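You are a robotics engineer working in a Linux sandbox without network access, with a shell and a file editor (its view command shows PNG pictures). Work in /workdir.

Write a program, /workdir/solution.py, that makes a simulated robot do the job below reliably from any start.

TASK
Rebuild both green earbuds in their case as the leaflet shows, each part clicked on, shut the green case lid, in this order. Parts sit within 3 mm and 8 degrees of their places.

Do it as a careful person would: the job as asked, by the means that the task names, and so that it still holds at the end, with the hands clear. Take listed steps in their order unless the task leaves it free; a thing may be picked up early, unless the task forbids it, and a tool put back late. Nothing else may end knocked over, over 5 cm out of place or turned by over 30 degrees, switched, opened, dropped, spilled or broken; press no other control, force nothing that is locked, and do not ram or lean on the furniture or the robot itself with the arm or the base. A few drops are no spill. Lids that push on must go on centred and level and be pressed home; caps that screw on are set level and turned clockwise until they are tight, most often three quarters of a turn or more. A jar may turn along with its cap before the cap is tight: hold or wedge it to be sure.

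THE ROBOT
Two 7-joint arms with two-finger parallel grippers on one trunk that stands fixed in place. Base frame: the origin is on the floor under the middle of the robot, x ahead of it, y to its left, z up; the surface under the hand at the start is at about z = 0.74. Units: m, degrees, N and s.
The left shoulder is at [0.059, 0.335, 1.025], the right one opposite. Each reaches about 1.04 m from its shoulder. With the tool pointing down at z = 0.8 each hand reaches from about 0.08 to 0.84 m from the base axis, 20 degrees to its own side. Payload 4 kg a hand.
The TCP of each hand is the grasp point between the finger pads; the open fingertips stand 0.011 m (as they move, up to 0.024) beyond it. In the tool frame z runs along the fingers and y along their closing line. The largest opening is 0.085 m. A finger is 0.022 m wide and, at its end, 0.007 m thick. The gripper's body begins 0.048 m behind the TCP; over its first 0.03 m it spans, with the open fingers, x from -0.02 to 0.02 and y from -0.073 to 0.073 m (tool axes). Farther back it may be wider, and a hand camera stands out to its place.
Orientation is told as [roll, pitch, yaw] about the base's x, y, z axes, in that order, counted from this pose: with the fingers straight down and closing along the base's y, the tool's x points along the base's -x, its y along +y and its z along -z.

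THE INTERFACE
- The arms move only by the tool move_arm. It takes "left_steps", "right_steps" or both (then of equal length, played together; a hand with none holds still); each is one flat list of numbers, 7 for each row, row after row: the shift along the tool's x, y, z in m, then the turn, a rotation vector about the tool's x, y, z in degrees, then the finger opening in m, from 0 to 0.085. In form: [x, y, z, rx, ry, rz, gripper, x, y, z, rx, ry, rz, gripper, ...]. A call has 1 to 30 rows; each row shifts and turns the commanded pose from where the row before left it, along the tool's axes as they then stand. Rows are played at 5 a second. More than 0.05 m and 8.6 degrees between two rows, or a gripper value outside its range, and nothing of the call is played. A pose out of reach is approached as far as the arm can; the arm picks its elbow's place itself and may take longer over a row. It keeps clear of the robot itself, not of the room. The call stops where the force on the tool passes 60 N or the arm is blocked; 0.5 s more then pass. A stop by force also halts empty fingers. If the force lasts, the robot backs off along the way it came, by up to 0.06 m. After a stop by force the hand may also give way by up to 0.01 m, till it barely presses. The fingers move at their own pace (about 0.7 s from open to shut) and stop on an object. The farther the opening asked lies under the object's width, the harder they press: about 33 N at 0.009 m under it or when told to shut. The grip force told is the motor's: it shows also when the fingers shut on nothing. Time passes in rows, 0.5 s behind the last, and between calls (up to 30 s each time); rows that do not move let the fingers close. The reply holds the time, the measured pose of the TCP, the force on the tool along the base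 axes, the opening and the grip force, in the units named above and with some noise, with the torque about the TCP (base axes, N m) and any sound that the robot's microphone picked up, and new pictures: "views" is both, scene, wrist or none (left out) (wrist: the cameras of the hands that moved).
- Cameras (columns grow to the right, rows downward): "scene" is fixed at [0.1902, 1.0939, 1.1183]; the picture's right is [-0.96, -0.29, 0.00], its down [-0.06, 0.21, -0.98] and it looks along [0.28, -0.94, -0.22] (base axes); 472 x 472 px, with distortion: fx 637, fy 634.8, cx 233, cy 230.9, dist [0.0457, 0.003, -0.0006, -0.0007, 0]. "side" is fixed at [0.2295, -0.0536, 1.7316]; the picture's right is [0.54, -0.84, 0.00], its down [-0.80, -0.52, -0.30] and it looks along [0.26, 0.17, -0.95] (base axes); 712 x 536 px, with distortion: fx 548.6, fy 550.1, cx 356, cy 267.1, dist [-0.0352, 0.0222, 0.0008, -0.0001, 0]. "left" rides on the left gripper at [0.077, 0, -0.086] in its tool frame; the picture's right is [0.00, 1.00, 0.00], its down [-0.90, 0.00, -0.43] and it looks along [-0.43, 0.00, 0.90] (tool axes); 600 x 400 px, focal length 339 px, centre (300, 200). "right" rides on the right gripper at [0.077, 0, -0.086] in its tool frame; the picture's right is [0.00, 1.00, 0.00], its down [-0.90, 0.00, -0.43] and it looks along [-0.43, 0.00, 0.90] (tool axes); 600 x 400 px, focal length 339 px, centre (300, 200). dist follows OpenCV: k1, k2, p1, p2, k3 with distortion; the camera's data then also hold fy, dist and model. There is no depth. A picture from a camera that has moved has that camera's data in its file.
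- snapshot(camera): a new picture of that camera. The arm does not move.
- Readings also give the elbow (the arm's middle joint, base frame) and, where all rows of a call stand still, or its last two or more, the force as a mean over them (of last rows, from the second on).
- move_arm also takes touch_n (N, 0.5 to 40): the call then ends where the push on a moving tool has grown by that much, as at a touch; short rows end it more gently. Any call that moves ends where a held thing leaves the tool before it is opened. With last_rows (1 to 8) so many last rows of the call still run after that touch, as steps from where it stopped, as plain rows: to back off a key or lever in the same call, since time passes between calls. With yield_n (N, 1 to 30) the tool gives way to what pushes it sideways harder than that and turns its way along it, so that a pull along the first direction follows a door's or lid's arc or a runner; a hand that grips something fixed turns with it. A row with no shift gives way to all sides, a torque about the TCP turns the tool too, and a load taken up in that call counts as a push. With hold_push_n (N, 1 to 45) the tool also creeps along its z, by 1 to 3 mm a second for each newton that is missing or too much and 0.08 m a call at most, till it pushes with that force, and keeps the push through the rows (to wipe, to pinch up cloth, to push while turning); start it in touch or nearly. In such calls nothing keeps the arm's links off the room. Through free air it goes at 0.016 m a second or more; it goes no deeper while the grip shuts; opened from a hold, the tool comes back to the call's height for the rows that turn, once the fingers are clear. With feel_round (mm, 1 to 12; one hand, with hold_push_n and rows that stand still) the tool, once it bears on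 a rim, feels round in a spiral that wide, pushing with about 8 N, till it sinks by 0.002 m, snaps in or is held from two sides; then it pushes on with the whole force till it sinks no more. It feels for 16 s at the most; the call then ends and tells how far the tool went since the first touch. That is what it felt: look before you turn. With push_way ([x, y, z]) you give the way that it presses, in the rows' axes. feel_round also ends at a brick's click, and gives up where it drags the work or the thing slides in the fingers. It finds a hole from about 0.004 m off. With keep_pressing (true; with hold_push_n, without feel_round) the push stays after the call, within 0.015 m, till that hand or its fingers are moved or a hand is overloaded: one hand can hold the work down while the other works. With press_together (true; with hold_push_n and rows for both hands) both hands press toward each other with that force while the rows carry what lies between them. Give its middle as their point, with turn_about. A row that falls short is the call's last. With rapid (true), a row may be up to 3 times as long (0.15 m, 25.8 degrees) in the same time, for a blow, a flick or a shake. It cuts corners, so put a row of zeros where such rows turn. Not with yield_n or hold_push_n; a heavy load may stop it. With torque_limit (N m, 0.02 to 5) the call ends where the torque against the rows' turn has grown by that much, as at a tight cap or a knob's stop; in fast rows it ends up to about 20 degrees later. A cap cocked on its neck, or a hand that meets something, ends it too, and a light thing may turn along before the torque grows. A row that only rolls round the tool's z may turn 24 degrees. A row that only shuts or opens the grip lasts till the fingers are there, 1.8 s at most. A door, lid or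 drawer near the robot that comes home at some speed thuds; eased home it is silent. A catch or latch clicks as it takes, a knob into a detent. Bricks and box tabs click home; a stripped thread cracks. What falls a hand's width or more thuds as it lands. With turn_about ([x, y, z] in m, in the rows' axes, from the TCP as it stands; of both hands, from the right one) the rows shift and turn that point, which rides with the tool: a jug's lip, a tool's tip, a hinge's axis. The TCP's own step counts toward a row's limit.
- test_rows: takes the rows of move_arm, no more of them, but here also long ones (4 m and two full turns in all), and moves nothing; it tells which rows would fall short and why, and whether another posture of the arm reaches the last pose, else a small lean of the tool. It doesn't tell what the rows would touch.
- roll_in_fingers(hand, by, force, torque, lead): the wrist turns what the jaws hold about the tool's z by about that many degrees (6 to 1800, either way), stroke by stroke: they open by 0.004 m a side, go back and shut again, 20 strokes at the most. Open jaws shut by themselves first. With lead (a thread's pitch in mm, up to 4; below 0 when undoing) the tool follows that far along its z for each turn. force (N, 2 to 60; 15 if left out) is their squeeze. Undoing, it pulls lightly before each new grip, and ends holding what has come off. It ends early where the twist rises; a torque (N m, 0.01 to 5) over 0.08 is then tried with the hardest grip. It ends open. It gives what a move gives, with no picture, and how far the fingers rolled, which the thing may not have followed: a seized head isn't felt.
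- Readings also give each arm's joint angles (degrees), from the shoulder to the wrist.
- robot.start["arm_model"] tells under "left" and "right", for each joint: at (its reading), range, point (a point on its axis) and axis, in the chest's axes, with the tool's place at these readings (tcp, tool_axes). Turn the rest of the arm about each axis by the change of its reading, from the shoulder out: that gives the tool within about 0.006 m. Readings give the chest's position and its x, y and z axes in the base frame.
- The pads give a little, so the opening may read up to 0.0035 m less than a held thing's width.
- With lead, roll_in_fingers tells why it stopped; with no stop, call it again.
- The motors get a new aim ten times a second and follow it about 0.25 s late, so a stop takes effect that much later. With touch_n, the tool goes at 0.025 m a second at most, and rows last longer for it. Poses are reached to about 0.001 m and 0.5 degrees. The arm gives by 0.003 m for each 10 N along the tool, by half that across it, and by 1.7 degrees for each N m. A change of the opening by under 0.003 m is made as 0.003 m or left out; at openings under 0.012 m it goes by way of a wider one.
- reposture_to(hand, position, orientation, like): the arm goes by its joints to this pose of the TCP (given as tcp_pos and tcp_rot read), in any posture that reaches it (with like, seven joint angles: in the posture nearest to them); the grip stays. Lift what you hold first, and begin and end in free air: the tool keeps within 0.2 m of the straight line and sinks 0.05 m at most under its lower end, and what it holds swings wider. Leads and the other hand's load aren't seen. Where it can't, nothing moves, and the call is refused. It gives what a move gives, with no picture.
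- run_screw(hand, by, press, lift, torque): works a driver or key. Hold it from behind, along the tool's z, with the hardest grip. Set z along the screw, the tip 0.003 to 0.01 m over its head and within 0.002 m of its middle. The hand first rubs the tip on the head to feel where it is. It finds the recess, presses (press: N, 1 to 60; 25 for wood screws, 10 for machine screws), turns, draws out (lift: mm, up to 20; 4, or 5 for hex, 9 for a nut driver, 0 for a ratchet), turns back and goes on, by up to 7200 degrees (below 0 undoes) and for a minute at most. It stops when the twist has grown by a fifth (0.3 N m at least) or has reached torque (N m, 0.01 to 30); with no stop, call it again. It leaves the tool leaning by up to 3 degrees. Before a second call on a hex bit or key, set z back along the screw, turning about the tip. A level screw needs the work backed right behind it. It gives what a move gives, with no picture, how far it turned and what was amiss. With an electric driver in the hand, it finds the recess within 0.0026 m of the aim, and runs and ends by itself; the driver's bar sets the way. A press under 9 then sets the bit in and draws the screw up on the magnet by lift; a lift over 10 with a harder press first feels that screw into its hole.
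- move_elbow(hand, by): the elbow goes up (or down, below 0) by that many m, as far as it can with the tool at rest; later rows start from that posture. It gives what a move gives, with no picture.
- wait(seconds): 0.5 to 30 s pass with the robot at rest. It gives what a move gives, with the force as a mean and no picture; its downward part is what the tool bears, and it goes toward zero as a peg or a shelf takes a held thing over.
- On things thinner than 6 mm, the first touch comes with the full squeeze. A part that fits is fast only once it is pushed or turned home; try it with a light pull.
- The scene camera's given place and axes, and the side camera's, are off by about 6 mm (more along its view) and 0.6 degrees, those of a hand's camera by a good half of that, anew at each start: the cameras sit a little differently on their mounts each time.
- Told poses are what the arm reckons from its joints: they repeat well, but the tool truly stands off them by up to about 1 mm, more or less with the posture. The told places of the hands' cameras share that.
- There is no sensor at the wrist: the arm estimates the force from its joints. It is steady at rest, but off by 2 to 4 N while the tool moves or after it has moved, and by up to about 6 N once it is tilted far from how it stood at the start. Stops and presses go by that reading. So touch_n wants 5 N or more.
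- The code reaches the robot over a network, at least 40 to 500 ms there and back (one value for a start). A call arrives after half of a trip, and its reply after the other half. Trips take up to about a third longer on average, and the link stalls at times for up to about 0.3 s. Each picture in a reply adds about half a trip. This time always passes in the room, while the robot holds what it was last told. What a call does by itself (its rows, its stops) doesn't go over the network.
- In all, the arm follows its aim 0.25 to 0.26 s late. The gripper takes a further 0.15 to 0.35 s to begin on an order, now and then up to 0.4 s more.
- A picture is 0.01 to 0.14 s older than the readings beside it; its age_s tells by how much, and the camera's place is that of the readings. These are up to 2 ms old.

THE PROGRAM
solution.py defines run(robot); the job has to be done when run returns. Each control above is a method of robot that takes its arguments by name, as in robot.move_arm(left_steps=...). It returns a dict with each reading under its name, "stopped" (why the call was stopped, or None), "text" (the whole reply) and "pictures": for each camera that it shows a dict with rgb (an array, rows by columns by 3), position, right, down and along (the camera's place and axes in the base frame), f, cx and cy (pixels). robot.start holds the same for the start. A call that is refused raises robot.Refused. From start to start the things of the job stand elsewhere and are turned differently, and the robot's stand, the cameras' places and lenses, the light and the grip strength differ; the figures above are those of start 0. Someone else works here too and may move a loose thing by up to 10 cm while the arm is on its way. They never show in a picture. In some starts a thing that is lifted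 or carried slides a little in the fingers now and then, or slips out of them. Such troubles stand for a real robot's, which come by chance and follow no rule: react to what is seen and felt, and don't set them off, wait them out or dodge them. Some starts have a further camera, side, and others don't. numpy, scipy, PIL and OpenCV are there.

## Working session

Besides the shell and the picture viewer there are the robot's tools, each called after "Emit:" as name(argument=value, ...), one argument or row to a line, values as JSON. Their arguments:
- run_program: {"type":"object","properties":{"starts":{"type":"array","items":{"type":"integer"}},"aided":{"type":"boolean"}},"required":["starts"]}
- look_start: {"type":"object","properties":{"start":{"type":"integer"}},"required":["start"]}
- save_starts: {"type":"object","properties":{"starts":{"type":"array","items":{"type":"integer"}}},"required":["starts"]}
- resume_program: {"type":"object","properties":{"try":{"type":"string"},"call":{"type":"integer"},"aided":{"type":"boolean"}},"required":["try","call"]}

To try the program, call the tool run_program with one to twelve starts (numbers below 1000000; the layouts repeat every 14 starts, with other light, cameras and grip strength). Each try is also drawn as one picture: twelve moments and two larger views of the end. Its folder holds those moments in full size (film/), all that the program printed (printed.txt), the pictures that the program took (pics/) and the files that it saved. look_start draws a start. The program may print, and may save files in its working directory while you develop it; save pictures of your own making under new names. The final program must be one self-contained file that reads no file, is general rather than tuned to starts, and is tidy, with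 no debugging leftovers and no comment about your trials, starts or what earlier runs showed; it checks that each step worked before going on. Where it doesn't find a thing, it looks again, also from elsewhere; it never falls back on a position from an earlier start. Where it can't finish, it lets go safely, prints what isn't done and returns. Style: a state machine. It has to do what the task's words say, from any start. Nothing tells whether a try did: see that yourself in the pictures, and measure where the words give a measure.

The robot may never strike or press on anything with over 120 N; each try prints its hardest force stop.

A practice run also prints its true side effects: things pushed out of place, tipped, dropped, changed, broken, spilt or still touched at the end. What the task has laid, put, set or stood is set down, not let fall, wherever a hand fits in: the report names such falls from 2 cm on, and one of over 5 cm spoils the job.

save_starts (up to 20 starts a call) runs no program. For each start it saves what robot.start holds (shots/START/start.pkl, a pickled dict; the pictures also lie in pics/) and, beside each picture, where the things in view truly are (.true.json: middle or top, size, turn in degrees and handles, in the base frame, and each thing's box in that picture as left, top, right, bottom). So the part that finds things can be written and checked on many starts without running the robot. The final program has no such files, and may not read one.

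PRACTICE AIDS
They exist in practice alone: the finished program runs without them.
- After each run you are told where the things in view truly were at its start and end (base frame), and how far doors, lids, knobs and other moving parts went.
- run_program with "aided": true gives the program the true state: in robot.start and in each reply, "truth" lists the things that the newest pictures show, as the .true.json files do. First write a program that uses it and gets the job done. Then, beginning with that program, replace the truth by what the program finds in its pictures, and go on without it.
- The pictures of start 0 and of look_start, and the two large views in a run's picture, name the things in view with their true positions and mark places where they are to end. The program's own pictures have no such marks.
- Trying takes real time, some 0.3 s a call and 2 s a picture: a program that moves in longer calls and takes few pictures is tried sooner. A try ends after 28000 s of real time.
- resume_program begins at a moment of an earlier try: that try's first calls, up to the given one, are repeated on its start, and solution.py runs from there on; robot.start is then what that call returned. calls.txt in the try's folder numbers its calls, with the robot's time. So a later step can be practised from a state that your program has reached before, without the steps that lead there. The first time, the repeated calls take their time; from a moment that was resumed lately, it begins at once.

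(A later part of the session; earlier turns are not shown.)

```bash
cd /workdir && sed -n 1,420p src/e_job.py
```

```text
# --------------------------------------------------------------------------------------- the job

PARK, ALOFT = np.array([350.0, 450.0, 975.0]), np.array([450.0, 300.0, 1060.0])
BENCH_SEARCH = list(product((550, 400, 700), (0, 250, -250)))
SURVEY = [(x, y, 260) for y in (110, -110, -330) for x in (-270, -140, -10)]
WIDER_SURVEY = SURVEY + [(x, y, 300) for y in (230, 40, -40, -230, -400) for x in (-200, -60, 60)]
CASE_VIEWS = ((-80, 70, 150), (-50, 0, 210), (-80, -70, 150))
MOST_STATES, MOST_SETBACKS, MOST_MOVES, MOST_SEARCHES = 240, 24, 26, 4    # for one step of the leaflet
UNREADABLE = (ValueError, IndexError, cv2.error)    # raised by a fit to a picture that shows nothing of use


class Job:
    """The state machine. Each state is a method that does one step, checks it and returns the next."""

    def __init__(self, robot):
        self.robot = robot
        self.hands = [Hand(robot, 'left'), Hand(robot, 'right')]
        self.hand = self.hands[0]
        self.steps = list(product(LEAFLET_ORDER, WELLS))
        self.bench = None
        self.part, self.upright = None, False
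        self.planned = self.grip = self.release = None
        self.failed_grips = []
        self.mats = {}
        self.records, self.recorder = [], None
        self.pressed = self.doubtful = self.lid_shut = False
        self.states = self.setbacks = self.moves = self.searches = 0
        self.chance = np.random.default_rng(0)

    def run(self):
        state = self.wake
        while state:
            self.states += 1
            if self.states > MOST_STATES or self.setbacks > MOST_SETBACKS:
                state = self.finish
            try:
                state = state()
            except (Setback, self.robot.Refused, *UNREADABLE) as setback:
                print(f'{state.__name__}: {setback}')
                self.setbacks += 1
                if state == self.grasp:
                    self.failed_grips.append(self.planned.pose)
                state = self.recover if state != self.finish else None
        for kind, well in self.steps:
            print(f"Not done: the {kind.name} of the {'left' if well > 0 else 'right'} earbud.")
        print('Both earbuds are built and the lid is shut.' if self.lid_shut else 'Not done: shutting the lid.')

    # ------------------------------------------------------------------------------ moving about

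    def route(self, hand, start, goal, opening, grip=None):
        cloud = hand_points(opening)
        if grip:
            cloud = np.vstack([cloud, grip.held.out(self.part.kind.hull)])
        return find_route(hand, start, goal, cloud, self.bench.relief(without=grip and self.part), self.bench.case)

    def travel(self, goal, opening=None):
        """Goes up, across and down to the goal, if there is a way that the arm can take."""
        hand = self.hand
        route = self.route(hand, hand.pose, goal, opening or hand.opening, self.grip)
        if not (route and hand.can(route + [goal])):
            return False
        if np.abs(route[0] - hand.pose).max() > 1:
            hand.go(route[0], step=15.0)
        if opening is not None and opening != hand.asked:
            hand.jaws(opening)
        hand.go(*route[1:], goal)
        return True

    def reach(self, goal, opening=None):
        if not self.travel(goal, opening):
            raise Setback(f'the {self.hand.side} hand has no clear way')

    def park(self):
        goal = pose_at(PARK * [1, self.hand.sign, 1], 0)
        if not (self.bench and self.travel(goal)):
            self.hand.go(at_least(self.hand.pose, BENCH + 100), goal)

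    def take_over(self, hand):
        """Lets this hand work from now on; the other one gets out of its way."""
        if hand is not self.hand:
            self.park()
            hand.clicks, self.hand = self.hand.clicks, hand
        if hand in self.mats:
            self.bench.mat = self.mats[hand]

    def current_first(self):
        return sorted(self.hands, key=lambda hand: hand is not self.hand)

    def look(self, gloss=True):
        return Shot(self.hand).sort_colours(self.bench, gloss)

    def gate(self, well, pitch=0.0):
        return pose_at(self.bench.case.out(GATE + [0, well, 0]), self.bench.case.yaw, pitch)

    # ------------------------------------------------------------------------------ getting ready

    def wake(self):
        """Brings each arm into the posture that leaves its wrist the most room."""
        for hand in self.hands:
            if not hand.has_usual_posture():
                hand.go(at_least(hand.pose, ALOFT[2]))
                hand.take_usual_posture(ALOFT * [1, hand.sign, 1])
                if not hand.has_usual_posture():
                    raise Setback(f'the {hand.side} arm did not change its posture')
        return self.find_mat

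    def find_mat(self):
        """Looks for the red mat, first where the hands' cameras show red, then all over the bench."""
        patches = [patch for patch in (red_patch(Shot(hand)) for hand in self.hands) if patch is not None]
        guesses = ([np.vstack(patches).mean(0)] if patches else []) + BENCH_SEARCH
        self.hand = self.hands[1]
        for guess in guesses:
            for _ in range(3):
                self.take_over(self.hands[int(guess[1] < -150)])
                pose = lens_over(self.hand, np.array([guess[0] - 125, guess[1], BENCH + 350]))
                if pose is None:
                    break
                self.hand.go(pose)
                patch = red_patch(Shot(self.hand))
                if patch is None:
                    break
                middle, size, angle = cv2.minAreaRect(patch)
                guess = np.array(middle)
                if np.abs(np.sort(size) - MAT_SIZE).max() < 20:
                    self.bench = Bench(on_bench(*middle, wrap(angle, 90)))
                    return self.calibrate
        raise Setback('the red mat is nowhere in sight')

    def calibrate(self):
        """Finds each camera's true mount from the fingers in its picture, then measures the mat with it."""
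        for hand in self.current_first():
            self.take_over(hand)
            case, shots = self.bench.case, []
            hand.go(pose_at(case.out([-90, 80 * hand.sign, 76]), 0))
            for opening in (22, 50, WIDE_OPEN):
                hand.jaws(opening)
                shots.append(Shot(hand))
            mount, share = fit_lens(hand, shots)
            if share < 0.6:
                raise Setback(f'the {hand.side} fingers do not show clearly')
            hand.lens_place, hand.lens_axes = mount
            shots = []
            for place in ((-125, 110, 240), (-140, 40, 330), (-140, -90, 260)):
                hand.go(lens_over(hand, case.out(np.multiply(place, [1, hand.sign, 1]))))
                shots.append(Shot(hand))
            mat, share = fit_outline(shots, MAT_RING, self.bench.mat, (9, 6, 4, 2, 2), True)
            if share < 0.5:
                raise Setback("the mat's edges do not show clearly")
            self.mats[hand], self.bench = mat, Bench(mat)
        return self.survey

    def survey(self):
        """Looks over the whole bench for parts and for what is in the way; more widely each time."""
        places = [self.bench.case.out(place) for place in (WIDER_SURVEY if self.searches else SURVEY)]
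        relief, shots = self.bench.relief(), []
        for hand in self.current_first():
            self.take_over(hand)
            for place in places:
                jitter = self.chance.uniform(-25, 25, 3) * (self.searches > 1)
                pose = lens_over(hand, place + jitter, relief)
                on_own_side = hand.sign * (place[1] - self.bench.case.place[1]) > 0
                if on_own_side and pose is not None and self.travel(pose, WIDE_OPEN):
                    shots.append(self.look())
        self.bench.map_clutter(shots)
        self.bench.loose = find_parts(shots, self.bench)
        return self.choose if self.records else self.record_case

    def record_case(self):
        """Keeps pictures of the case as it is now, to tell later what has fallen into it."""
        relief, places = self.bench.relief(), self.bench.case.out(CASE_VIEWS)
        poses = {hand: [lens_over(hand, place, relief) for place in places] for hand in self.hands}
        self.recorder = min(self.current_first(), key=lambda hand: sum(pose is None for pose in poses[hand]))
        self.take_over(self.recorder)
        self.records = [(pose, self.look()) for pose in poses[self.hand] if pose is not None and self.travel(pose, 10)]
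        return self.choose

    # --------------------------------------------------------------------------- fetching a part

    def choose(self):
        """Picks a part for the next step of the leaflet, and the hand that is to fetch it."""
        if not self.steps:
            return self.shut_lid
        kind, loose = self.steps[0][0], self.bench.loose
        wanted = [step[0] for step in self.steps]
        parts = [part for part in loose if part.kind is kind][:wanted.count(kind)]
        parts = parts or [part for part in loose if part.kind.mark == kind.mark and not part.studied
                          and sum(other.kind is part.kind for other in loose) > wanted.count(part.kind)][-1:]
        if not parts:
            print(f'No {kind.name} is in sight.')
            self.searches += 1
            return self.survey if self.searches < MOST_SEARCHES else self.finish

        def effort(choice):
            part, hand = choice
            distance = np.linalg.norm((middle_of(part) - hand.shoulder)[:2])
            direct = hand.is_near(middle_of(part)) and serves_case(hand, kind, self.bench.case)
            blind = not can_see(hand, part, self.bench.relief(without=part))
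            return distance / 300 + 0.6 * (hand is not self.hand) + 2 * (not direct) + 9 * blind

        self.part, hand = min(product(parts, self.hands), key=effort)
        self.take_over(hand)
        return self.study

    def note(self, part):
        """Puts newer knowledge of the chosen part in the place of the old; None if it is gone."""
        self.bench.loose = [part] * bool(part) + [other for other in self.bench.loose if other is not self.part]
        self.part = part

    def study(self):
        """Looks at the chosen part closely from three sides."""
        if self.hand.clicks < 0:
            return self.reseat
        shots, sights = [], []
        for pose, sight in look_poses(self.hand, self.part, self.bench.relief(without=self.part)):
            if len(shots) < 3 and all(sight @ other < 0.9 for other in sights) and self.travel(pose, WIDE_OPEN):
                shots.append(self.look())
                sights.append(sight)
        if len(shots) < 2:
            name = self.part.kind.name
            self.note(None)
            self.take_over(self.current_first()[1])
            raise Setback(f'there is no good view of the {name}')
        part, self.upright = examine(self.part, shots, self.bench)
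        if part.score < 5 or part.match < (0.5 if self.upright or part.kind is not BOARD else 0.15):
            self.bench.blanks.append(middle_of(self.part))
            self.note(None)
            raise Setback(f'the {part.kind.name} is not where it was seen')
        self.note(part._replace(studied=True))
        return self.plan if part.kind is self.steps[0][0] else self.choose

    def plan(self):
        """Finds a grip that goes straight into the case, or else one that brings the part into the open."""
        part, (kind, well) = self.part, self.steps[0]
        relief = self.bench.relief(without=part)
        hands = [self.hand] + [hand for hand in self.hands if hand is not self.hand and can_see(hand, part, relief)
                               and not self.bench.is_in_case(part)]
        for hand in hands:
            if self.upright and serves_case(hand, kind, self.bench.case):
                for grip in recipe_grips(hand, part, relief)[:8]:
                    if self.failures(grip) < 2 and self.is_workable(grip, self.gate(well, kind.recipe.pitch)):
                        return self.begin(grip, None)
        self.moves += 1
        if self.moves > MOST_MOVES:
            return self.finish
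        if self.moves % 4 == 0 and self.bench.is_in_case(part):
            return self.sweep
        options = [option for hand in hands for option in moving_grips(hand, part, relief)]
        options.sort(key=lambda option: 0.5 * (option[1].hand is not self.hand) + 0.8 * self.failures(option[1])
                     - option[0] + self.chance.normal(0, min(0.06 * self.moves, 0.4)))
        spots = open_spots(self.hands, kind, self.bench, relief)
        if self.moves % 5 == 0:
            spots.sort(key=lambda spot: np.linalg.norm(spot - middle_of(part)) < 40)
        for _, grip, pitch in options[:60]:
            for release in release_poses(grip, kind, pitch, spots, relief)[:5]:
                if self.is_workable(grip, release):
                    return self.begin(grip, release)
        return self.sweep

    def sweep(self):
        """Draws a part that no grip fits a little way toward the open."""
        hand, part = self.hand, self.part
        for start, end in sweeps(hand, part, self.bench.relief(without=part), self.bench.case)[:10]:
            if self.travel(at_least(start, BENCH + CARRY), 10):
                self.come_down_on(start)
                hand.drag(end)
                hand.go(at_least(hand.pose, BENCH + CARRY), step=6.0)
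                return self.inspect
        raise Setback(f'the fingers cannot get at the {part.kind.name}')

    def failures(self, grip):
        """How often a grip much like this one has failed on the part that is due."""
        axes = attitude(*grip.pose[3:])
        return sum(np.linalg.norm((pose - grip.pose)[:3]) < 8 and abs(wrap(pose[3] - grip.pose[3], 180)) < 20
                   and attitude(*pose[3:])[:, 2] @ axes[:, 2] > 0.95 for pose in self.failed_grips)

    def is_workable(self, grip, goal):
        hand = grip.hand
        there = self.route(hand, hand.pose, grip.pose, grip.opening)
        onward = there and self.route(hand, grip.pose, goal, grip.opening, grip)
        return bool(onward) and hand.can([*there, grip.pose, *onward, goal])

    def begin(self, grip, release):
        if grip.hand is not self.hand:
            self.take_over(grip.hand)
            self.moves += release is None
            return self.study
        self.planned, self.release = grip, release
        return self.grasp

    def grasp(self):
        """Has a last look from just above, goes down round the part, grips and lifts it."""
        hand, grip, part = self.hand, self.planned, self.part
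        self.reach(shifted(grip.pose, 16 * UP), grip.opening)
        pose = grip.pose
        if self.upright:
            seen = fit_shifted(part, [self.look().evidence(middle_of(part))])
            shift = seen.frame.place - part.frame.place
            if seen.match < -0.1 or np.linalg.norm(shift) > 2.5:
                raise Setback(f'the {part.kind.name} has moved')
            pose = shifted(pose, shift / 2 * (seen.match > 0.5))
        hand.settle(shifted(pose, 3.5 * UP), along=0.8)
        if grip.floor is None:
            hand.sink(hand.pose[2] - pose[2] + 1, 5, touch_n=6)
        else:
            hand.touch(grip.lift + 3.5)
            level = hand.pose[2] + drawn_back(grip.opening)
            if abs(level - pose[2] + grip.lift + 0.5) > 1.8:
                raise Setback('the fingers did not come down on the floor')
            if grip.lift:
                hand.settle(pose_at([*pose[:2], level + grip.lift], *pose[3:]), across=0.5, along=0.3)
            elif part.kind is not BOARD:
                hand.ease()
        hand.jaws(grip.squeeze)
        if not hand.holds() or self.release is None and hand.opening < grip.squeeze:
            raise Setback(f'the fingers missed the {part.kind.name}')
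        miss = (pose - hand.pose)[:3] @ hand.axes * [1, 0, 1]
        self.grip = grip._replace(held=Frame(grip.held.place + miss, grip.held.axes))
        hand.go(shifted(hand.pose, 12 * UP), step=4.0)
        if not hand.holds():
            raise Setback(f'the {part.kind.name} slipped from the fingers')
        return self.bring if self.release is None else self.set_down

    def set_down(self):
        """Stands the held part on an open spot."""
        hand, grip = self.hand, self.grip
        self.reach(shifted(self.release, 9 * UP))
        hand.touch(9)
        hand.ease()
        frame = tool_at(hand.pose).carrying(grip.held)
        hand.jaws(grip.opening + 2)
        self.grip = None
        self.note(self.part._replace(frame=frame))
        hand.go(shifted(hand.pose, 22 * UP), step=6.0)
        return self.inspect if self.doubtful else self.study

    # ------------------------------------------------------------------------------ putting it in

    def bring(self):
        """Carries the part to the front of the case and checks how it sits in the fingers."""
        hand, (kind, well) = self.hand, self.steps[0]
        pose = showing_pose(hand, kind, self.grip.held, self.bench, self.bench.relief(without=self.part))
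        if pose is not None and self.travel(pose):
            slide = slide_in_fingers(self.look(), kind, self.grip.held).mean()
            if not hand.holds() or abs(slide) > 1.8 and self.setbacks < 4:
                raise Setback(f'the {kind.name} has slid in the fingers')
        self.reach(self.gate(well, kind.recipe.pitch))
        return self.insert

    def measure_case(self, well, pitch=0.0):
        """Measures the case anew in the arm's present posture, from just above it."""
        hand, bench = self.hand, self.bench
        place = bench.case.out([-80, well, 0]) - attitude(bench.case.yaw, pitch) @ hand.lens_place
        hand.go(pose_at([*place[:2], BENCH + CARRY + 2], bench.case.yaw, pitch), step=20.0)
        case, share = fit_outline([Shot(hand)], CASE_RING, bench.case, (4, 3, 2, 2), CASE_RING[:, 0] < 20)
        if share < 0.45:
            raise Setback("the case's rim does not show clearly")
        bench.case = case

    def lower_in(self):
        """Lowers the held part until it rests lightly in its seat; gives the height at which it does."""
        hand, (kind, well) = self.hand, self.steps[0]
        hand.go(at_least(hand.pose, BENCH + CARRY), step=6.0)
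        self.measure_case(well, kind.recipe.pitch)
        seated = seating_pose(kind, well, self.bench.case, self.grip.held.place)
        hand.go(at_least(seated, hand.pose[2]), shifted(seated, 6 * UP), step=10.0)
        hand.settle(shifted(seated, 6 * UP), across=0.25, along=0.8)
        hand.touch(6)
        if not hand.dab(seated[2] + kind.recipe.proud):
            raise Setback(f'the {kind.name} does not find its seat')
        return hand.pose[2]

    def insert(self):
        """Pushes the part into its seat as far as the fingers can follow.

        A matched part is first tried on both earbuds: on its own one, it rests higher, on the catch.
        """
        hand, kind = self.hand, self.part.kind
        height = self.lower_in()
        if kind in MATCHED and self.steps[1][0] is kind and hand.clicks < 1:
            self.steps[:2] = self.steps[1::-1]
            if self.lower_in() < height and hand.clicks < 1:
                self.steps[:2] = self.steps[1::-1]
                self.lower_in()
        hand.press(kind.recipe.push)
        if kind in CLICK_HELD and hand.clicks < 1 and self.setbacks < 8:
            raise Setback(f'the {kind.name} does not click')
        return self.let_go

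    def let_go(self):
        """Leaves the part in its seat and lifts the fingers off."""
        hand = self.hand
        hand.ease()
        hand.jaws(self.part.kind.recipe.release)
        self.grip = None
        self.note(self.part._replace(frame=seat_of(*self.steps[0], self.bench.case)))
        hand.go(at_least(hand.pose, BENCH + CARRY), step=6.0)
        return self.confirm if hand.clicks > 0 else self.press_home

    def come_down_on(self, pose):
        """Brings the shut fingers to bear lightly on something in the case."""
        hand, height = self.hand, BENCH + CARRY + 2
        hand.jaws(0)
        hand.go(at_least(hand.pose, height), at_least(pose, height), shifted(pose, 5 * UP), step=10.0)
        hand.settle(shifted(pose, 5 * UP), across=0.6, along=0.8)
        hand.touch(5)

    def press_on(self, part, force):
        """Presses on a part in the case, unless it stands too high; gives its height over home."""
        hand, kind = self.hand, part.kind
        pose = pose_at(part.frame.out([-9 * (kind is BODY), 0, kind.size[2]]), part.frame.yaw)
        self.come_down_on(pose)
        if hand.pose[2] < pose[2] + 2:
            hand.press(force)
        height = hand.pose[2] - pose[2]
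        hand.go(at_least(hand.pose, BENCH + CARRY), step=6.0)
        return height

    def press_home(self):
```

```bash
cd /workdir && sed -n 420,572p src/e_job.py; grep -n "CLICK_HELD\|MATCHED" src/*.py; sed -n 1,120p src/b_things.py
```

```text
    def press_home(self):
        """Presses the part until it clicks; a body has no catch, and only has to lie low enough."""
        kind = self.part.kind
        height = self.press_on(self.part, 4 if kind is BODY else 24)
        if self.hand.clicks > 0 or kind is BODY and -2.7 < height < 0.2:
            return self.confirm
        self.pressed = True
        raise Setback(f'the {kind.name} did not go home')

    def confirm(self):
        """Ticks off a step of the leaflet."""
        _, well = self.steps.pop(0)
        self.bench.built.append(self.part)
        self.note(None)
        self.hand.clicks = self.states = self.setbacks = self.moves = self.searches = 0
        self.records, self.failed_grips, self.pressed = [], [], False
        self.hand.go(self.gate(well), step=20.0)
        return self.record_case if self.steps else self.shut_lid

    def shut_lid(self):
        """Pushes the lid over from behind until its catch clicks."""
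        self.take_over(min(self.hands, key=lambda hand: np.linalg.norm(hand.shoulder - self.bench.case.place)))
        hand = self.hand
        behind, *arc = lid_poses(hand, self.bench.case)
        self.reach(self.gate(0))
        hand.jaws(0)
        hand.go(at_least(hand.pose, OVER_LID), at_least(behind, OVER_LID), behind)
        hand.clicks = 0
        for pose in arc:
            hand.play(hand.rows([pose], 4.0), touch_n=12)
        hand.touch(8)
        hand.press(10)
        height = hand.pose[2] - RIM_TOP - LID_DEPTH
        hand.go(at_least(hand.pose, OVER_LID), step=10.0)
        if hand.clicks < 1 or abs(height) > 1.5:
            raise Setback('the lid did not click shut')
        self.lid_shut = True
        return self.finish

    # ----------------------------------------------------------------------------- after setbacks

    def recover(self):
        """Gets the hand free and up, and decides where to go on."""
        hand = self.hand
        hand.ease()
        self.doubtful = True
        if self.grip and hand.holds():
            return self.let_go if hand.clicks > 0 else self.put_aside
        self.grip = None
        if hand.asked < 20:
            hand.jaws(hand.opening + 4)
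        hand.go(at_least(hand.pose, BENCH + CARRY), step=8.0)
        if not self.bench:
            return self.wake
        return self.calibrate if len(self.mats) < 2 else self.inspect if self.steps else self.shut_lid

    def inspect(self):
        """Looks whether the part that is due lies in or by the case; otherwise has the bench searched."""
        self.doubtful = False
        if len(self.records) < 2:
            return self.survey
        self.take_over(self.recorder)
        kind, case = self.steps[0][0], self.bench.case
        gloss = kind.mark == GREEN
        shots = [self.look(gloss).compare(record) for pose, record in self.records if self.travel(pose, 10)]
        part = shots and find_fallen(kind, shots, case, self.bench.relief(without=self.part), self.chance)
        if (not part or part.score < (25 if kind.mark == GREEN else 5)
                or any(other.kind is kind and lies_at(part, other.frame, (4, 3, 3), 15) for other in self.bench.built)):
            return self.survey
        self.note(right_side_up(part, shots) if kind is BODY else part)
        self.upright = False
        for step in [step for step in self.steps if step[0] is kind]:
            seat = seat_of(*step, case)
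            slidable = kind is BODY and self.setbacks % 3 and lies_at(self.part, seat, (24, 8, 6), 25)
            if slidable or lies_at(self.part, seat, (2.2, 2.2, 3), 8):
                self.steps.sort(key=lambda other: other != step)
                self.reach(self.gate(step[1]))
                if slidable:
                    return self.slide_in
                self.note(part._replace(frame=seat))
                return self.take_out if self.pressed or kind in MATCHED else self.press_home
        return self.plan if self.bench.is_in_case(part) else self.study

    def slide_in(self):
        """Draws a body that lies beside its well into it, with the shut fingers on its head."""
        hand, seat = self.hand, seat_of(*self.steps[0], self.bench.case)
        head = [HEAD_X - STEM_X, 0, BODY.size[2]]
        start, end = (pose_at(frame.out(head), frame.yaw) for frame in (self.part.frame, seat))
        self.come_down_on(start)
        hand.drag(end)
        for x, y in ((1, 1), (1, -1), (-1, -1), (-1, 1), (1, 1), (0, 0)):
            if hand.pose[2] > end[2] + 0.3 or self.pressed:
                hand.drag(end + [1.6 * x, 1.6 * y, 0, 4 * y, 0])
        hand.go(at_least(hand.pose, BENCH + CARRY), step=6.0)
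        self.note(self.part._replace(frame=seat))
        return self.press_home

    def put_aside(self):
        """Finds an open spot for the held part, to be taken again from there."""
        hand, grip, kind, relief = self.hand, self.grip, self.part.kind, self.bench.relief(without=self.part)
        hand.go(at_least(hand.pose, BENCH + CARRY), step=8.0)
        spots = open_spots(self.hands, kind, self.bench, relief)
        for release in release_poses(grip, kind, grip.pose[4], spots, relief)[:20]:
            route = self.route(hand, hand.pose, release, hand.opening, grip)
            if route and hand.can([*route, release]):
                self.release = release
                return self.set_down
        raise Setback('there is no open spot within reach')

    def take_out(self):
        """Lifts a part that has not gone home out of the case again."""
        hand, (kind, well) = self.hand, self.steps[0]
        pose, recipe = seating_pose(kind, well, self.bench.case), kind.recipe
        self.pressed = False
        hand.jaws(recipe.release)
        hand.go(at_least(pose, BENCH + CARRY), shifted(pose, 8 * UP), step=10.0)
        hand.settle(shifted(pose, 8 * UP), along=0.8)
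        hand.sink(8, 8, touch_n=6)
        hand.ease()
        hand.jaws(recipe.squeeze)
        if not hand.holds():
            raise Setback(f'the fingers missed the {kind.name}')
        self.grip = Grip(hand, pose, recipe.opening, recipe.squeeze, None, 0, tool_at(pose).seeing(self.part.frame))
        return self.put_aside

    def reseat(self):
        """Presses on the topmost built parts, the nearest first, until what came loose has clicked again."""
        seat = seat_of(*self.steps[0], self.bench.case)
        tops = {(part.kind.seat[0], self.bench.case.into(part.frame.place)[1] > 0): part
                for part in self.bench.built if part.kind is not BODY}
        self.take_over(self.recorder)
        self.reach(self.gate(0))
        self.hand.clicks += 1
        for part in sorted(tops.values(), key=lambda part: np.linalg.norm(part.frame.place - seat.place)):
            if self.hand.clicks < 1:
                self.press_on(part, part.kind.recipe.push + 6)
        if self.hand.clicks < 1:
            print('A part was heard to come loose, and not to click again.')
        self.hand.clicks = 0
        return self.choose

    def finish(self):
        """Lets go of whatever is still held, on the ground under it, and takes the hand away."""
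        hand = self.hand
        if self.grip and hand.holds():
            hand.touch(hand.pose[2] - BENCH)
        self.grip = None
        hand.jaws(min(hand.opening + 8, WIDE_OPEN))
        self.park()


def run(robot):
    Job(robot).run()
src/b_things.py:175:MATCHED = (STEM_LID, DOME)              # each of these clicks on only one of the two earbuds
src/b_things.py:176:CLICK_HELD = (BOARD, STEM_LID, DOME)    # the fingers can follow these all the way home
src/e_job.py:381:        if kind in MATCHED and self.steps[1][0] is kind and hand.clicks < 1:
src/e_job.py:387:        if kind in CLICK_HELD and hand.clicks < 1 and self.setbacks < 8:
src/e_job.py:500:                return self.take_out if self.pressed or kind in MATCHED else self.press_home


# ------------------------------------------------------------------------------------ the things

BENCH = 740.0
MAT_TOP, RIM_TOP = BENCH + 4.0, BENCH + 13.0
MAT_SIZE = np.array([180.0, 380.0])
CASE_ON_MAT = np.array([15.0, 0.0, 0.0])
CASE_SIZE, CASE_CORNER = np.array([58.4, 62.2]), 13.0
HINGE = np.array([30.0, 0.0, 13.0])
LID_DEPTH, LID_OPEN = 22.0, 106.0
WELLS = (13.5, -13.5)
HEAD_X, STEM_X = -11.3, 11.0

GREEN, SHADED_GREEN, GOLD, BLUE, PALE, DARK, LIGHT, GREY = range(8)
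STEEL, FOIL, COPPER = 8, 9, 10      # these look pale, light and golden only where they face up
GRAIN = 0.7


def spread(low, high, gap):
    count = max(1, int(round((high - low) / gap)))
    return low + (np.arange(count) + 0.5) * (high - low) / count


def rounded_outline(size, corner, gap):
    """Points round a rectangle with rounded corners, about its middle."""
    angles = np.radians(np.linspace(0, 90, 12))
    arcs = []
    for quarter in range(4):
        ways = np.c_[np.cos(angles + quarter * np.pi / 2), np.sin(angles + quarter * np.pi / 2)]
        arcs.append(np.sign(ways.sum(0)) * (size / 2 - corner) + corner * ways)
    ring = np.vstack(arcs + arcs[:1])[:4 * len(angles) + 1]
    lengths = np.r_[0, np.cumsum(np.linalg.norm(np.diff(ring, axis=0), axis=1))]
    ticks = spread(0, lengths[-1], gap)
    return np.c_[np.interp(ticks, lengths, ring[:, 0]), np.interp(ticks, lengths, ring[:, 1])]


def raised(outline, *heights):
    return np.vstack([np.c_[outline, np.full(len(outline), height)] for height in heights])


def solid(core, profile, x=0.0):
    """Patches (place, normal times area, colour) of a rectangle with a profile swept round it.

    The profile goes up the outside in steps of (overhang, height, colour from there on).
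    """
    core = np.array(core, float)
    face = np.array(list(product(*[spread(-s / 2, s / 2, GRAIN) for s in core])))
    patches = [(*place, z, 0, 0, side * np.prod(core) / len(face), colour)
               for side, (_, z, colour) in ((-1, profile[0]), (1, profile[-1])) for place in face]
    for (r0, z0, colour), (r1, z1, _) in zip(profile, profile[1:]):
        shares = spread(0, 1, GRAIN / np.hypot(r1 - r0, z1 - z0))
        for share in shares:
            r, z = r0 + share * (r1 - r0), z0 + share * (z1 - z0)
            ring = rounded_outline(core + 2 * r, r, GRAIN)
            steps = (np.roll(ring, -1, 0) - np.roll(ring, 1, 0)) / (2 * len(shares))
            patches += [(*place, z, dy * (z1 - z0), -dx * (z1 - z0), np.hypot(dx, dy) * (r0 - r1), colour)
                        for place, (dx, dy) in zip(ring, steps)]
    return np.array(patches) + [x, 0, 0, 0, 0, 0, 0]


def block(size, colour, x=0.0, z=0.0):
    return solid(size[:2], [(0, z, colour), (0, z + size[2], colour)], x)


def plate(size, x, y, height):
    """Points all over a level rectangle."""
    return raised(np.array(list(product(*[spread(-s / 2, s / 2, GRAIN) for s in size]))) + [x, y], height)


def nest_points(x, y, height):
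    """The top of a wall round an earbud whose head lies at x, y."""
    nest = np.vstack([rounded_outline(np.array(size) + wall, corner, 0.5) + [middle, 0] for wall in (-0.7, 0.7)
                      for size, corner, middle in (((21.0, 21.0), 10.0, 0.0), ((26.6, 11.8), 0.1, 22.1))])
    return raised(nest[(np.abs(nest[:, 0] - 10) > 3) | (np.abs(nest[:, 1]) > 5)] + [x, y], height)


def fixture_points():
    """The tops of the two nests, the six rests and the case's bed, in the mat's frame."""
    tops = [plate((68, 70), *CASE_ON_MAT[:2], 9.0)]
    for side in (-1, 1):
        tops += [nest_points(0, side * 66, 7.0)] + [plate((5.8, 15), x, side * 112, 11.0) for x in (-57.5, -18.5, 19.3)]
    return np.vstack(tops)


MAT_RING = raised(rounded_outline(MAT_SIZE, 1.0, 6.0), MAT_TOP - BENCH)
CASE_RING = raised(rounded_outline(CASE_SIZE, CASE_CORNER, 1.5), RIM_TOP - BENCH)
PRINTS = [plate((12, 60), -77, 0, 4.0)] + [plate((6, 6), x, y, 4.5) for x in (-79.5, 79.5) for y in (-180, 180)]


def body_shape():
    def tray(core, overhang, height, wall, x):
        return solid(core, [(0, 0, GREEN), (overhang - 0.8, 0, GREEN), (overhang, 2, GREEN), (overhang, height, GREEN),
                            (overhang - wall, height, SHADED_GREEN), (0, height, SHADED_GREEN)], x)

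    return np.vstack([tray((21.0, 5.6), 2.2, 4.2, 1.4, -0.9), tray((0, 0), 9.1, 5.5, 2.1, HEAD_X - STEM_X)])


def battery_shape():
    pieces = [block((14.8, 5.8, 4.1), STEEL)]
    for side in (-1, 1):
        pieces += [block((2.4, 5.8, 4.1), GOLD, side * 8.6), block((0.5, 5.8, 4.1), STEEL, side * 10.05)]
    patches = np.vstack(pieces)
    patches[patches[:, 5] < 0, 6] = STEEL
    return patches[(np.abs(patches[:, 3]) < 0.3) | (np.abs(patches[:, 0]) > 10.2)]


def board_shape():
    base = block((20.5, 5.9, 1.6), BLUE)
    fitted = [(0.0, (4.9, 4.9, 0.6), GREY)]
    for side in (-1, 1):
        fitted += [(side * 4.95, (2.2, 3.1, 0.7), LIGHT), (side * 8.5, (1.8, 4.1, 0.6), FOIL)]
    pieces = []
    for x, size, colour in fitted:
        piece = block(size, colour, x, 1.6)
        pieces.append(piece[piece[:, 5] > 0])
        covered = (np.abs(base[:, :2] - [x, 0]) < np.divide(size[:2], 2)).all(1) & (base[:, 5] > 0)
        base = base[~covered]
    return np.vstack([base] + pieces)
```

```bash
cd /workdir && grep -n "heard\|pop\|snap" runs/068_start172/log.txt | head -40; cat dev/trace.py; cat dev/st.sh dev/f.sh
```

```text
74:      heard snap call 344 [12.2 13.2 13.7] y-0 p0 f1.2
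76:    press [12.3 13.5 13.5] y-0 p0 f2.6 o0.0 g14  <snap>
102:      heard snap call 459 [ 11.6 -14.2  13.5] y0 p0 f2.8
104:    press [ 11.7 -14.2  13.3] y0 p0 f4.2 o0.0 g14  <snap>
116:      heard snap call 513 [22.  13.4 17.7] y0 p-18 f2.3
118:    press [22.1 13.3 17.6] y0 p-18 f3.5 o5.9 g6  <snap>
148:      heard snap call 637 [ 22.8 -14.2  17.8] y0 p-18 f3.0
150:    press [ 22.8 -14.2  17.7] y0 p-18 f3.9 o5.9 g6  <snap>
188:      heard pop, snap call 832 [12.6 15.  12.4] y0 p-0 f7.0
195:      heard snap call 844 [-69.5  59.8   6.4] y-0 p0 f0.4


# ---- development tracing (not part of the final program)
import resource, faulthandler, functools, pickle, time, traceback, builtins
SHORT={'earbud body':BODY,'stick battery':BATTERY,'stem board':BOARD,'stem lid':STEM_LID,'earbud speaker':SPEAKER,'earbud dome':DOME,'soft ear tip':EAR_TIP}
class T: limit=4000; log=None; job=None; pics=0; calls=0; keep=[]
def P(*a): builtins.print(*a,file=T.log,flush=True)
def print(*a):
    if not(RESUME and str(a[0]).startswith('Not done')): P('!!',*a); builtins.print(*a)
def rel(p): return np.round(np.asarray(p)[:3]-T.job.bench.mat.out(CASE_ON_MAT),1) if T.job.bench else np.round(p,1)
def ps(p): return f'{rel(p)} y{p[3]:.0f} p{p[4]:.0f}'
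def truth_near(point,kind=None):
    c=[t for t in T.job.hand.reply.get('truth',[]) if t['name'] in SHORT and (kind is None or SHORT[t['name']] is kind)]
    if not c: return ''
    t=min(c,key=lambda t:np.linalg.norm(1000*np.array(t['centre'])-point)); return f"| true {t['name'][-7:]} {rel(1000*np.array(t['centre']))} y{t['yaw']} T{t['tilt']}"
def pt(p): return f'{p.kind.name} {rel(middle_of(p))} y{p.frame.yaw:.0f} t{p.frame.tilt:.0f} s{p.score:.0f} m{p.match:.2f}'
def after(owner,name,show):
    f=getattr(owner,name) if owner else globals()[name]
    @functools.wraps(f)
    def g(*a,**k):
        r=f(*a,**k); show(r,*a,**k); return r
    setattr(owner,name,g) if owner else globals().__setitem__(name,g)
def hs(h): return f"{ps(h.pose)} f{h.push:.1f} o{h.opening:.1f} g{h.squeeze:.0f} {h.reply.get('heard') or ''}"
after(Hand,'read',lambda r,h,reply:reply.get('heard') and T.job and P('      heard',reply['heard'],'call',T.calls,ps(h.pose),f'f{h.push:.1f}'))
after(Hand,'take_usual_posture',lambda r,h,p:P('    posture',h.reply[h.side+'_joint angles'],h.pose.round()))
def _pic(r,h): T.pics+=1
_go=Hand.go
def go(h,*a,**k):
    try: _go(h,*a,**k)
    except Setback as e:
        if 'short' in str(e): P('    SHORT',ps(a[-1]),ps(h.pose),h.reply[h.side+'_joint angles'],h.reply['text'][:330].replace('\n',' '))
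        raise
Hand.go=go
after(Hand,'picture',_pic)
after(Hand,'touch',lambda r,h,d:(setattr(T,'mark',T.calls),P('    touch',hs(h))))
after(Hand,'drag',lambda r,h,d:P('    drag',hs(h)))
after(Hand,'press',lambda r,h,d:P('    press',hs(h),'<snap>'*max(h.clicks,0)+'<POP>'*(h.clicks<0)))
after(Hand,'dab',lambda r,h,d:T.calls>T.mark and P('    dab',r,T.calls-T.mark,hs(h)))
after(Hand,'jaws',lambda r,h,o:o<60 and h.pose[2]<775 and P(f'    jaws {o:.1f}',hs(h)))
after(None,'examine',lambda r,*a:P('    seen',pt(r[0]),r[1],len(a[1]),f'pic{T.pics}',truth_near(middle_of(r[0]))))
after(None,'find_fallen',lambda r,*a:(P('    fallen',pt(r),f'pic{T.pics}',truth_near(middle_of(r),r.kind)),T.fits.append(('drop',plain((a[0],[s for _,s in T.job.records],a[1],T.job.bench)),T.job.hand.reply.get('truth')))))
after(None,'fit_shifted',lambda r,*a:P('    shifted',f'm{r.match:.2f} s{r.score:.0f}',(r.frame.place-a[0].frame.place)[:2].round(2),f'pic{T.pics}'))
after(None,'slide_in_fingers',lambda r,*a:P('    inhand',np.round(r,2),f'pic{T.pics}',truth_near(a[0].tool.place,a[1]),rel(a[0].tool.carrying(a[2]).out(a[1].middle))))
after(None,'find_parts',lambda r,*a:P('    found','; '.join(f"{p.kind.name[-5:]}{rel(middle_of(p))[:2].round().astype(int)}{p.match:.1f}" for p in r)))
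after(None,'fit_outline',lambda r,*a:P('    outline',rel(r[0].place)[:2],f'{r[0].yaw:.1f} {r[1]:.2f} pic{T.pics}'))
after(Job,'begin',lambda r,j,g,rl:P('    grip',g.hand.side,ps(g.pose),f'o{g.opening:.1f} sq{g.squeeze:.1f} floor {g.floor} held',g.held.place.round(1),'->',rl is not None and ps(rl)))
def _state(name):
    f=getattr(Job,name)
    @functools.wraps(f)
    def g(j):
        if name=='plan' and j.moves>2: pickle.dump((T.keep,T.fits),open('states.pkl','wb'))
        if name not in('choose','plan','confirm','let_go','record_case'): P(f"{name} {j.hand.side[0]} {j.steps[0][0].name if j.steps else ''} call {T.calls} t{j.hand.reply['time']:.0f} cpu{time.process_time():.0f} mem{resource.getrusage(0).ru_maxrss>>10}")
        if name=='confirm' and 'truth' in j.robot.start: j.hand.picture(); k,w=j.steps[0]; P('    done',f'pic{T.pics}',truth_near(j.bench.case.out([k.seat[0],w,k.seat[1]]),k))
        T.keep.append((T.calls,name,snapshot(j)))
        return f(j)
    setattr(Job,name,g)
for _n in [n for n in 'wake find_mat calibrate survey choose study plan grasp set_down bring insert press_home confirm shut_lid recover finish take_out reseat put_aside let_go record_case inspect slide_in sweep'.split() if hasattr(Job,n)]: _state(_n)
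def plain(o):
    if isinstance(o,Kind): return ('@Kind',o.name)
    if isinstance(o,Hand): return ('@Hand',o.side)
    if isinstance(o,Relief): return ('@Relief',o.corner,T.reliefs.setdefault(id(o),(o,cv2.imencode('.png',np.round(o.widened[0]-BENCH).astype(np.uint8))[1].tobytes()))[1])
    if isinstance(o,Bench): return ('@Bench',{k:plain(getattr(o,k)) for k in('mat','case','clutter','loose','built')})
    if isinstance(o,Shot): return ('@Shot',o.n,plain(o.tool),plain(o.lens),o.opening)
    if hasattr(o,'_fields'): return ('@'+type(o).__name__,*map(plain,o))
    if isinstance(o,(list,tuple)): return type(o)(map(plain,o))
    if isinstance(o,dict): return {plain(k):plain(v) for k,v in o.items()}
    return o
T.reliefs={}; T.fits=[]
def snapshot(j): return plain(({k:v for k,v in j.__dict__.items() if k not in('robot','hands','chance','wake','records')},[{k:getattr(h,k) for k in('asked','sunk','clicks','lens_place','lens_axes','told_lens_axes')} for h in j.hands]))
def _shot(r,s,*a): s.n=T.pics; T.shot=s
after(Shot,'__init__',_shot)
after(None,'examine',lambda r,*a:T.fits.append(('examine',plain((a,r)),T.job.hand.reply.get('truth'))))
after(None,'find_parts',lambda r,*a:T.fits.append(('find',plain((a,r)),None)))
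after(None,'fit_shifted',lambda r,*a:T.fits.append(('shifted',plain(((a[0],T.shot,T.job.bench),r)),T.job.hand.reply.get('truth'))))
after(None,'slide_in_fingers',lambda r,*a:T.fits.append(('inhand',plain(((*a,T.job.bench),r)),T.job.hand.reply.get('truth'))))
def unplain(o,H,shot=None):
    u=lambda x:unplain(x,H,shot)
    if isinstance(o,tuple) and o and isinstance(o[0],str) and o[0][:1]=='@':
        t=o[0][1:]
        if t=='Kind': return {k.name:k for k in LEAFLET_ORDER}[o[1]]
        if t=='Hand': return H[o[1]=='right']
        if t=='Relief': return Relief(o[1],BENCH+cv2.imdecode(np.frombuffer(o[2],np.uint8),0))
        if t=='Bench': d=u(o[1]); b=Bench(d['mat']); b.__dict__.update(d); return b
        if t=='Shot': return shot(*map(u,o[1:]))
        return globals()[t](*map(u,o[1:]))
    if isinstance(o,(list,tuple)): return type(o)(map(u,o))
    if isinstance(o,dict): return {u(k):u(v) for k,v in o.items()}
    return o
RESUME=None
def resumed(robot):
    import base64; name,(attrs,hands)=pickle.loads(base64.b64decode(RESUME)); j=Job.__new__(Job); j.robot=robot; j.chance=np.random.default_rng(1); j.pressed=j.doubtful=False; j.failed_grips=[]; j.states=0; j.records=[]; j.recorder=None; j.hands=[]
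    for side,d in zip(('left','right'),hands):
        h=Hand.__new__(Hand); h.robot,h.side,h.sign=robot,side,1 if side=='left' else -1; h.shoulder=SHOULDER*[1,h.sign,1]; h.clicks=0; h.__dict__.update(d); h.read(LAST); j.hands.append(h)
    j.__dict__.update(unplain(attrs,j.hands)); j.part=next((p for p in (j.bench.loose if j.bench and j.part else []) if np.allclose(p.frame.place,j.part.frame.place)),j.part); first=getattr(j,name); j.wake=lambda:first; return j
class Counted:
    def __init__(s,r): s.r=r
    def __getattr__(s,n):
        f=getattr(s.r,n)
        if n in('start','Refused'): return f
        def g(*a,**k):
            T.calls+=1
            if T.calls>T.limit or T.pics>T.limit/7: raise RuntimeError('harness limit')
            return f(*a,**k)
        return g
def run(robot):
    np.set_printoptions(suppress=True,linewidth=200); T.log=open('log.txt','w'); faulthandler.enable(T.log); P('limits',resource.getrlimit(resource.RLIMIT_AS),resource.getrlimit(resource.RLIMIT_CPU)); global LAST
    if RESUME: LAST=robot.start if 'left_tcp_pos' in robot.start else robot.wait(seconds=0.5)
    T.job=resumed(Counted(robot)) if RESUME else Job(Counted(robot))
    try: T.job.run()
    except Exception: print(traceback.format_exc()[-1500:])
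    pickle.dump((T.keep,T.fits),open('states.pkl','wb'))
    P('end call',T.calls,'cpu',round(time.process_time()),'pics',T.pics)
d=$(ls -d /workdir/runs/$1* | tail -1); echo $d; grep "^!!\|fallen\|^slide_in\|^sweep\|^take_out\|^press_home\|grip .*-> \[\|done\|Error\|^end\|pop\|^reseat\|  seen .*False" $d/log.txt | grep -v "Not done" | sed -e 's/  */ /g; s/ cpu[0-9]*//; s/\[ /[/g; s/ *\]/]/g; s/| true [a-z ]*/|/; s/stick //; s/earbud //; s/stem //; s/ call / c/; s/ pic[0-9]*//; s/ m1.00//; s/ held.*->.* y/ > y/; s/ sq[0-9.]*//; s/ t[0-9]*$//; s/\.[0-9]\?//g' | cut -c1-110 | sed -n "${2:-1},${3:-200}p"
sed -e 's/  */ /g; s/ cpu[0-9]*//; s/\[ /[/g; s/ *\]/]/g; s/stick //; s/earbud //; s/ call / c/' | cut -c1-${1:-150}
```

```bash
cd /workdir && sed -n 165,215p runs/068_start172/log.txt | sh dev/f.sh 170; sed -n 150,224p src/b_things.py
```

```text
 touch [24.4 -123.8 3.] y-190 p0 f2.7 o31.9 g0 
 jaws 21.0 [24.3 -123.5 5.3] y-189 p0 f0.1 o24.9 g11 
set_down r stem lid c738 t1006 mem296
 touch [-59.5 -20. 5.2] y-90 p0 f1.4 o24.9 g12 
 jaws 34.2 [-59.6 -19.9 5.3] y-90 p0 f-0.8 o34.7 g0 
study r stem lid c747 t1021 mem296
 seen stem lid [-59.6 -20.3 7.] y-0 t0 s187 m0.93 True 3 pic119 
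 grip right [-59.6 -20.3 5.3] y-0 p0 o18.0 sq3.0 floor 744.0 held [0. 0. 1.3] -> False
grasp r stem lid c760 t1036 mem296
 shifted m1.00 s191 [0.24 0.07] pic120
 touch [-59.6 -19.9 3.6] y-0 p0 f2.2 o17.9 g0 
 jaws 3.0 [-59.5 -19.9 4.9] y-0 p0 f0.7 o9.5 g17 
bring r stem lid c785 t1068 mem296
 inhand [-0.4 0.9] pic121 [-74.1 -40.8 39.8]
insert r stem lid c791 t1074 mem296
 outline [1. -0.3] -0.1 0.93 pic122
 touch [11.9 13.4 13.8] y0 p-0 f3.6 o9.5 g16 
 outline [1.1 -0.2] -0.0 0.97 pic123
 touch [12.6 -13.7 16.2] y0 p-0 f2.0 o9.5 g17 
 touch [12.5 -13.2 12.7] y0 p-0 f3.5 o9.5 g16 
 outline [1.2 0.] -0.0 0.94 pic124
 touch [12.8 14.1 16.1] y0 p-0 f2.9 o9.5 g16 
 touch [12.5 14.7 13.7] y0 p-0 f4.3 o9.5 g16 
 heard pop, snap c832 [12.6 15. 12.4] y0 p-0 f7.0
 press [12.8 15.1 11.8] y0 p-0 f14.8 o9.5 g16 
!! insert: the stem lid does not click
recover r stem lid c835 t1141 mem296
put_aside r stem lid c836 t1143 mem296
set_down r stem lid c838 t1144 mem296
 touch [-68.6 60.7 7.4] y-0 p0 f4.3 o9.5 g16 
 heard snap c844 [-69.5 59.8 6.4] y-0 p0 f0.4
 jaws 20.0 [-69.4 59.9 6.7] y-0 p0 f0.5 o19.9 g0 
inspect r stem lid c846 t1156 mem296
 fallen stem lid [8.1 10.5 16.4] y18 t8 s147 m1.00 pic127 
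 grip left [-10.5 4.4 15.2] y198 p0 o17.5 sq6.1 floor None held [19.9 0.3 1.8] -> [-48.9 60.2 7.3] y0 p0
grasp l stem lid c861 t1175 mem296
 jaws 6.1 [-10.3 4.3 13.9] y198 p-0 f2.2 o6.4 g0 
!! grasp: the fingers missed the stem lid
recover l stem lid c871 t1195 mem296
 jaws 10.4 [-10.3 4.6 14.2] y198 p-0 f0.3 o10.4 g0 
inspect l stem lid c874 t1199 mem296
 fallen stem lid [8. 9.9 16.6] y18 t9 s149 m1.00 pic130 
 grip left [12.2 11.3 18.] y198 p0 o17.5 sq6.1 floor None held [-4.1 -0.3 4.4] -> [-72.9 60.2 10.2] y0 p0
grasp l stem lid c886 t1214 mem296
 jaws 6.1 [12.4 11.3 17.2] y199 p-0 f3.4 o6.7 g0 
!! grasp: the fingers missed the stem lid
recover l stem lid c894 t1231 mem296
 jaws 10.7 [12.4 11.3 17.2] y199 p-0 f3.4 o10.9 g0 
inspect l stem lid c897 t1235 mem296
 fallen stem lid [8.2 10.6 16.] y17 t10 s141 m1.00 pic133 
sweep l stem lid c908 t1250 mem296
        self.normals = patches[:, 3:6].astype(np.float32)
        colours = patches[:, 6].astype(int)
        self.metal = colours >= STEEL
        self.colours = np.select([colours == STEEL, colours == FOIL, colours == COPPER], [PALE, LIGHT, GOLD], colours)
        self.mark = GREEN if GREEN in colours else BLUE if BLUE in colours else LIGHT
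        self.hull = self.points[ConvexHull(self.points).vertices]
        self.middle = (self.hull.min(0) + self.hull.max(0)) / 2
        self.size = np.ptp(self.hull, axis=0)
        self.round = symmetry == 0
        self.handle = self.points[:, 0] > -12.8


# How a part is held to go in: the openings before, on and after it, the height of the fingertips
# over its foot, the lean of the tool, how far short of home it may rest once it has found its seat,
# and the force with which it is pushed in while still held.
Recipe = namedtuple('Recipe', 'opening squeeze release lift pitch proud push')

BODY = Kind('earbud body', body_shape(), 360, (0,), (STEM_X, 9), Recipe(20, 6.5, 19, 1.1, 0, 2.4, 4))
BATTERY = Kind('stick battery', battery_shape(), 180, (0, 90, 180), (STEM_X, 11), Recipe(13, 4.2, 14, 0, 0, 2.7, 5))
BOARD = Kind('stem board', board_shape(), 180, (0, 90, 180), (STEM_X, 15), Recipe(13, 4.0, 14, 0, -18, 0.9, 6))
STEM_LID = Kind('stem lid', stem_lid_shape(), 180, (0, 90), (STEM_X, 13), Recipe(18, 3.0, 21, 1.3, 0, 1.0, 14))
SPEAKER = Kind('speaker', speaker_shape(), 0, (0, 90, 180), (HEAD_X, 12), Recipe(22, 7, 20, 2.6, 0, 0.7, 9))
DOME = Kind('dome', dome_shape(), 0, (0, 131), (HEAD_X, 14), Recipe(28, 14, 23.5, 3.3, 0, 2.3, 21))
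EAR_TIP = Kind('ear tip', ear_tip_shape(), 0, (0, 122, 90, 180), (HEAD_X, 23), Recipe(22, 5.5, 20, 0, 0, 2.5, 5))
LEAFLET_ORDER = (BODY, BATTERY, BOARD, STEM_LID, SPEAKER, DOME, EAR_TIP)
MATCHED = (STEM_LID, DOME)              # each of these clicks on only one of the two earbuds
CLICK_HELD = (BOARD, STEM_LID, DOME)    # the fingers can follow these all the way home


class Frame(namedtuple('Frame', 'place axes')):
    def out(self, points):
        return np.asarray(points) @ self.axes.T + self.place

    def into(self, points):
        return (np.asarray(points) - self.place) @ self.axes

    def carrying(self, other):
        """Where the other frame is, given in this one."""
        return Frame(self.out(other.place), self.axes @ other.axes)

    def seeing(self, other):
        """The other frame, given in this one."""
        return Frame(self.into(other.place), self.axes.T @ other.axes)

    @property
    def yaw(self):
        return np.degrees(np.arctan2(self.axes[1, 0], self.axes[0, 0]))

    @property
    def tilt(self):
        return np.degrees(np.arccos(np.clip(self.axes[2, 2], -1, 1)))


def tool_at(pose):
    return Frame(pose[:3], attitude(*pose[3:]))


def on_bench(x, y, yaw):
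    return Frame(np.array([x, y, BENCH]), spin('z', yaw))


def open_lid_points():
    """The walls of the open lid, in the case's frame."""
    shut = raised(rounded_outline(CASE_SIZE, CASE_CORNER, 1.0), *(HINGE[2] + np.arange(LID_DEPTH + 1)))
    return (shut - HINGE) @ spin('y', LID_OPEN).T + HINGE


LID = open_lid_points()


def case_points():
    """The rim, the walls of the wells and the open lid, in the case's frame."""
    rim = [raised(rounded_outline(CASE_SIZE - 2 * inset, CASE_CORNER - inset, 0.5), RIM_TOP - BENCH)
           for inset in (0, 0.7, 1.4, 2)]
    return np.vstack(rim + [nest_points(HEAD_X, well, 11.5) for well in WELLS] + [LID])
```

```bash
cd /workdir && grep -h "heard" runs/06[4-8]*/log.txt | grep -v "heard snap call\|heard click call" | sh dev/f.sh 140 | head -30; grep -l "heard pop" runs/0[4-6]*/log.txt
```

```text
 heard pop c902 [-10.7 13.9 12.5] y0 p0 f-1.5
 heard pop c1285 [-10.6 -13.5 13.7] y-0 p0 f1.6
 heard pop c1440 [-10.5 14.5 16.9] y-0 p-0 f15.3
 heard snap, snap c1441 [-10.7 14.5 15.8] y-0 p-0 f17.7
 heard pop c1038 [-11.2 -14.4 13.9] y-0 p0 f3.7
 heard pop c1640 [-9.7 14.7 17.9] y0 p-0 f14.4
 heard snap, snap c1641 [-9.8 14.5 16.7] y0 p-0 f15.8
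 heard pop c1142 [-9.8 14.6 13.6] y0 p-0 f-1.0
 heard pop, snap c832 [12.6 15. 12.4] y0 p-0 f7.0
runs/042_start2/log.txt
runs/046_start3/log.txt
runs/050_start0/log.txt
runs/050_start36/log.txt
runs/050_start49/log.txt
runs/050_start5/log.txt
runs/059_start111/log.txt
runs/060_start118/log.txt
runs/062_start116/log.txt
runs/065_start141/log.txt
runs/065_start144/log.txt
runs/065_start153/log.txt
runs/068_start156/log.txt
runs/068_start157/log.txt
runs/068_start171/log.txt
runs/068_start172/log.txt
```

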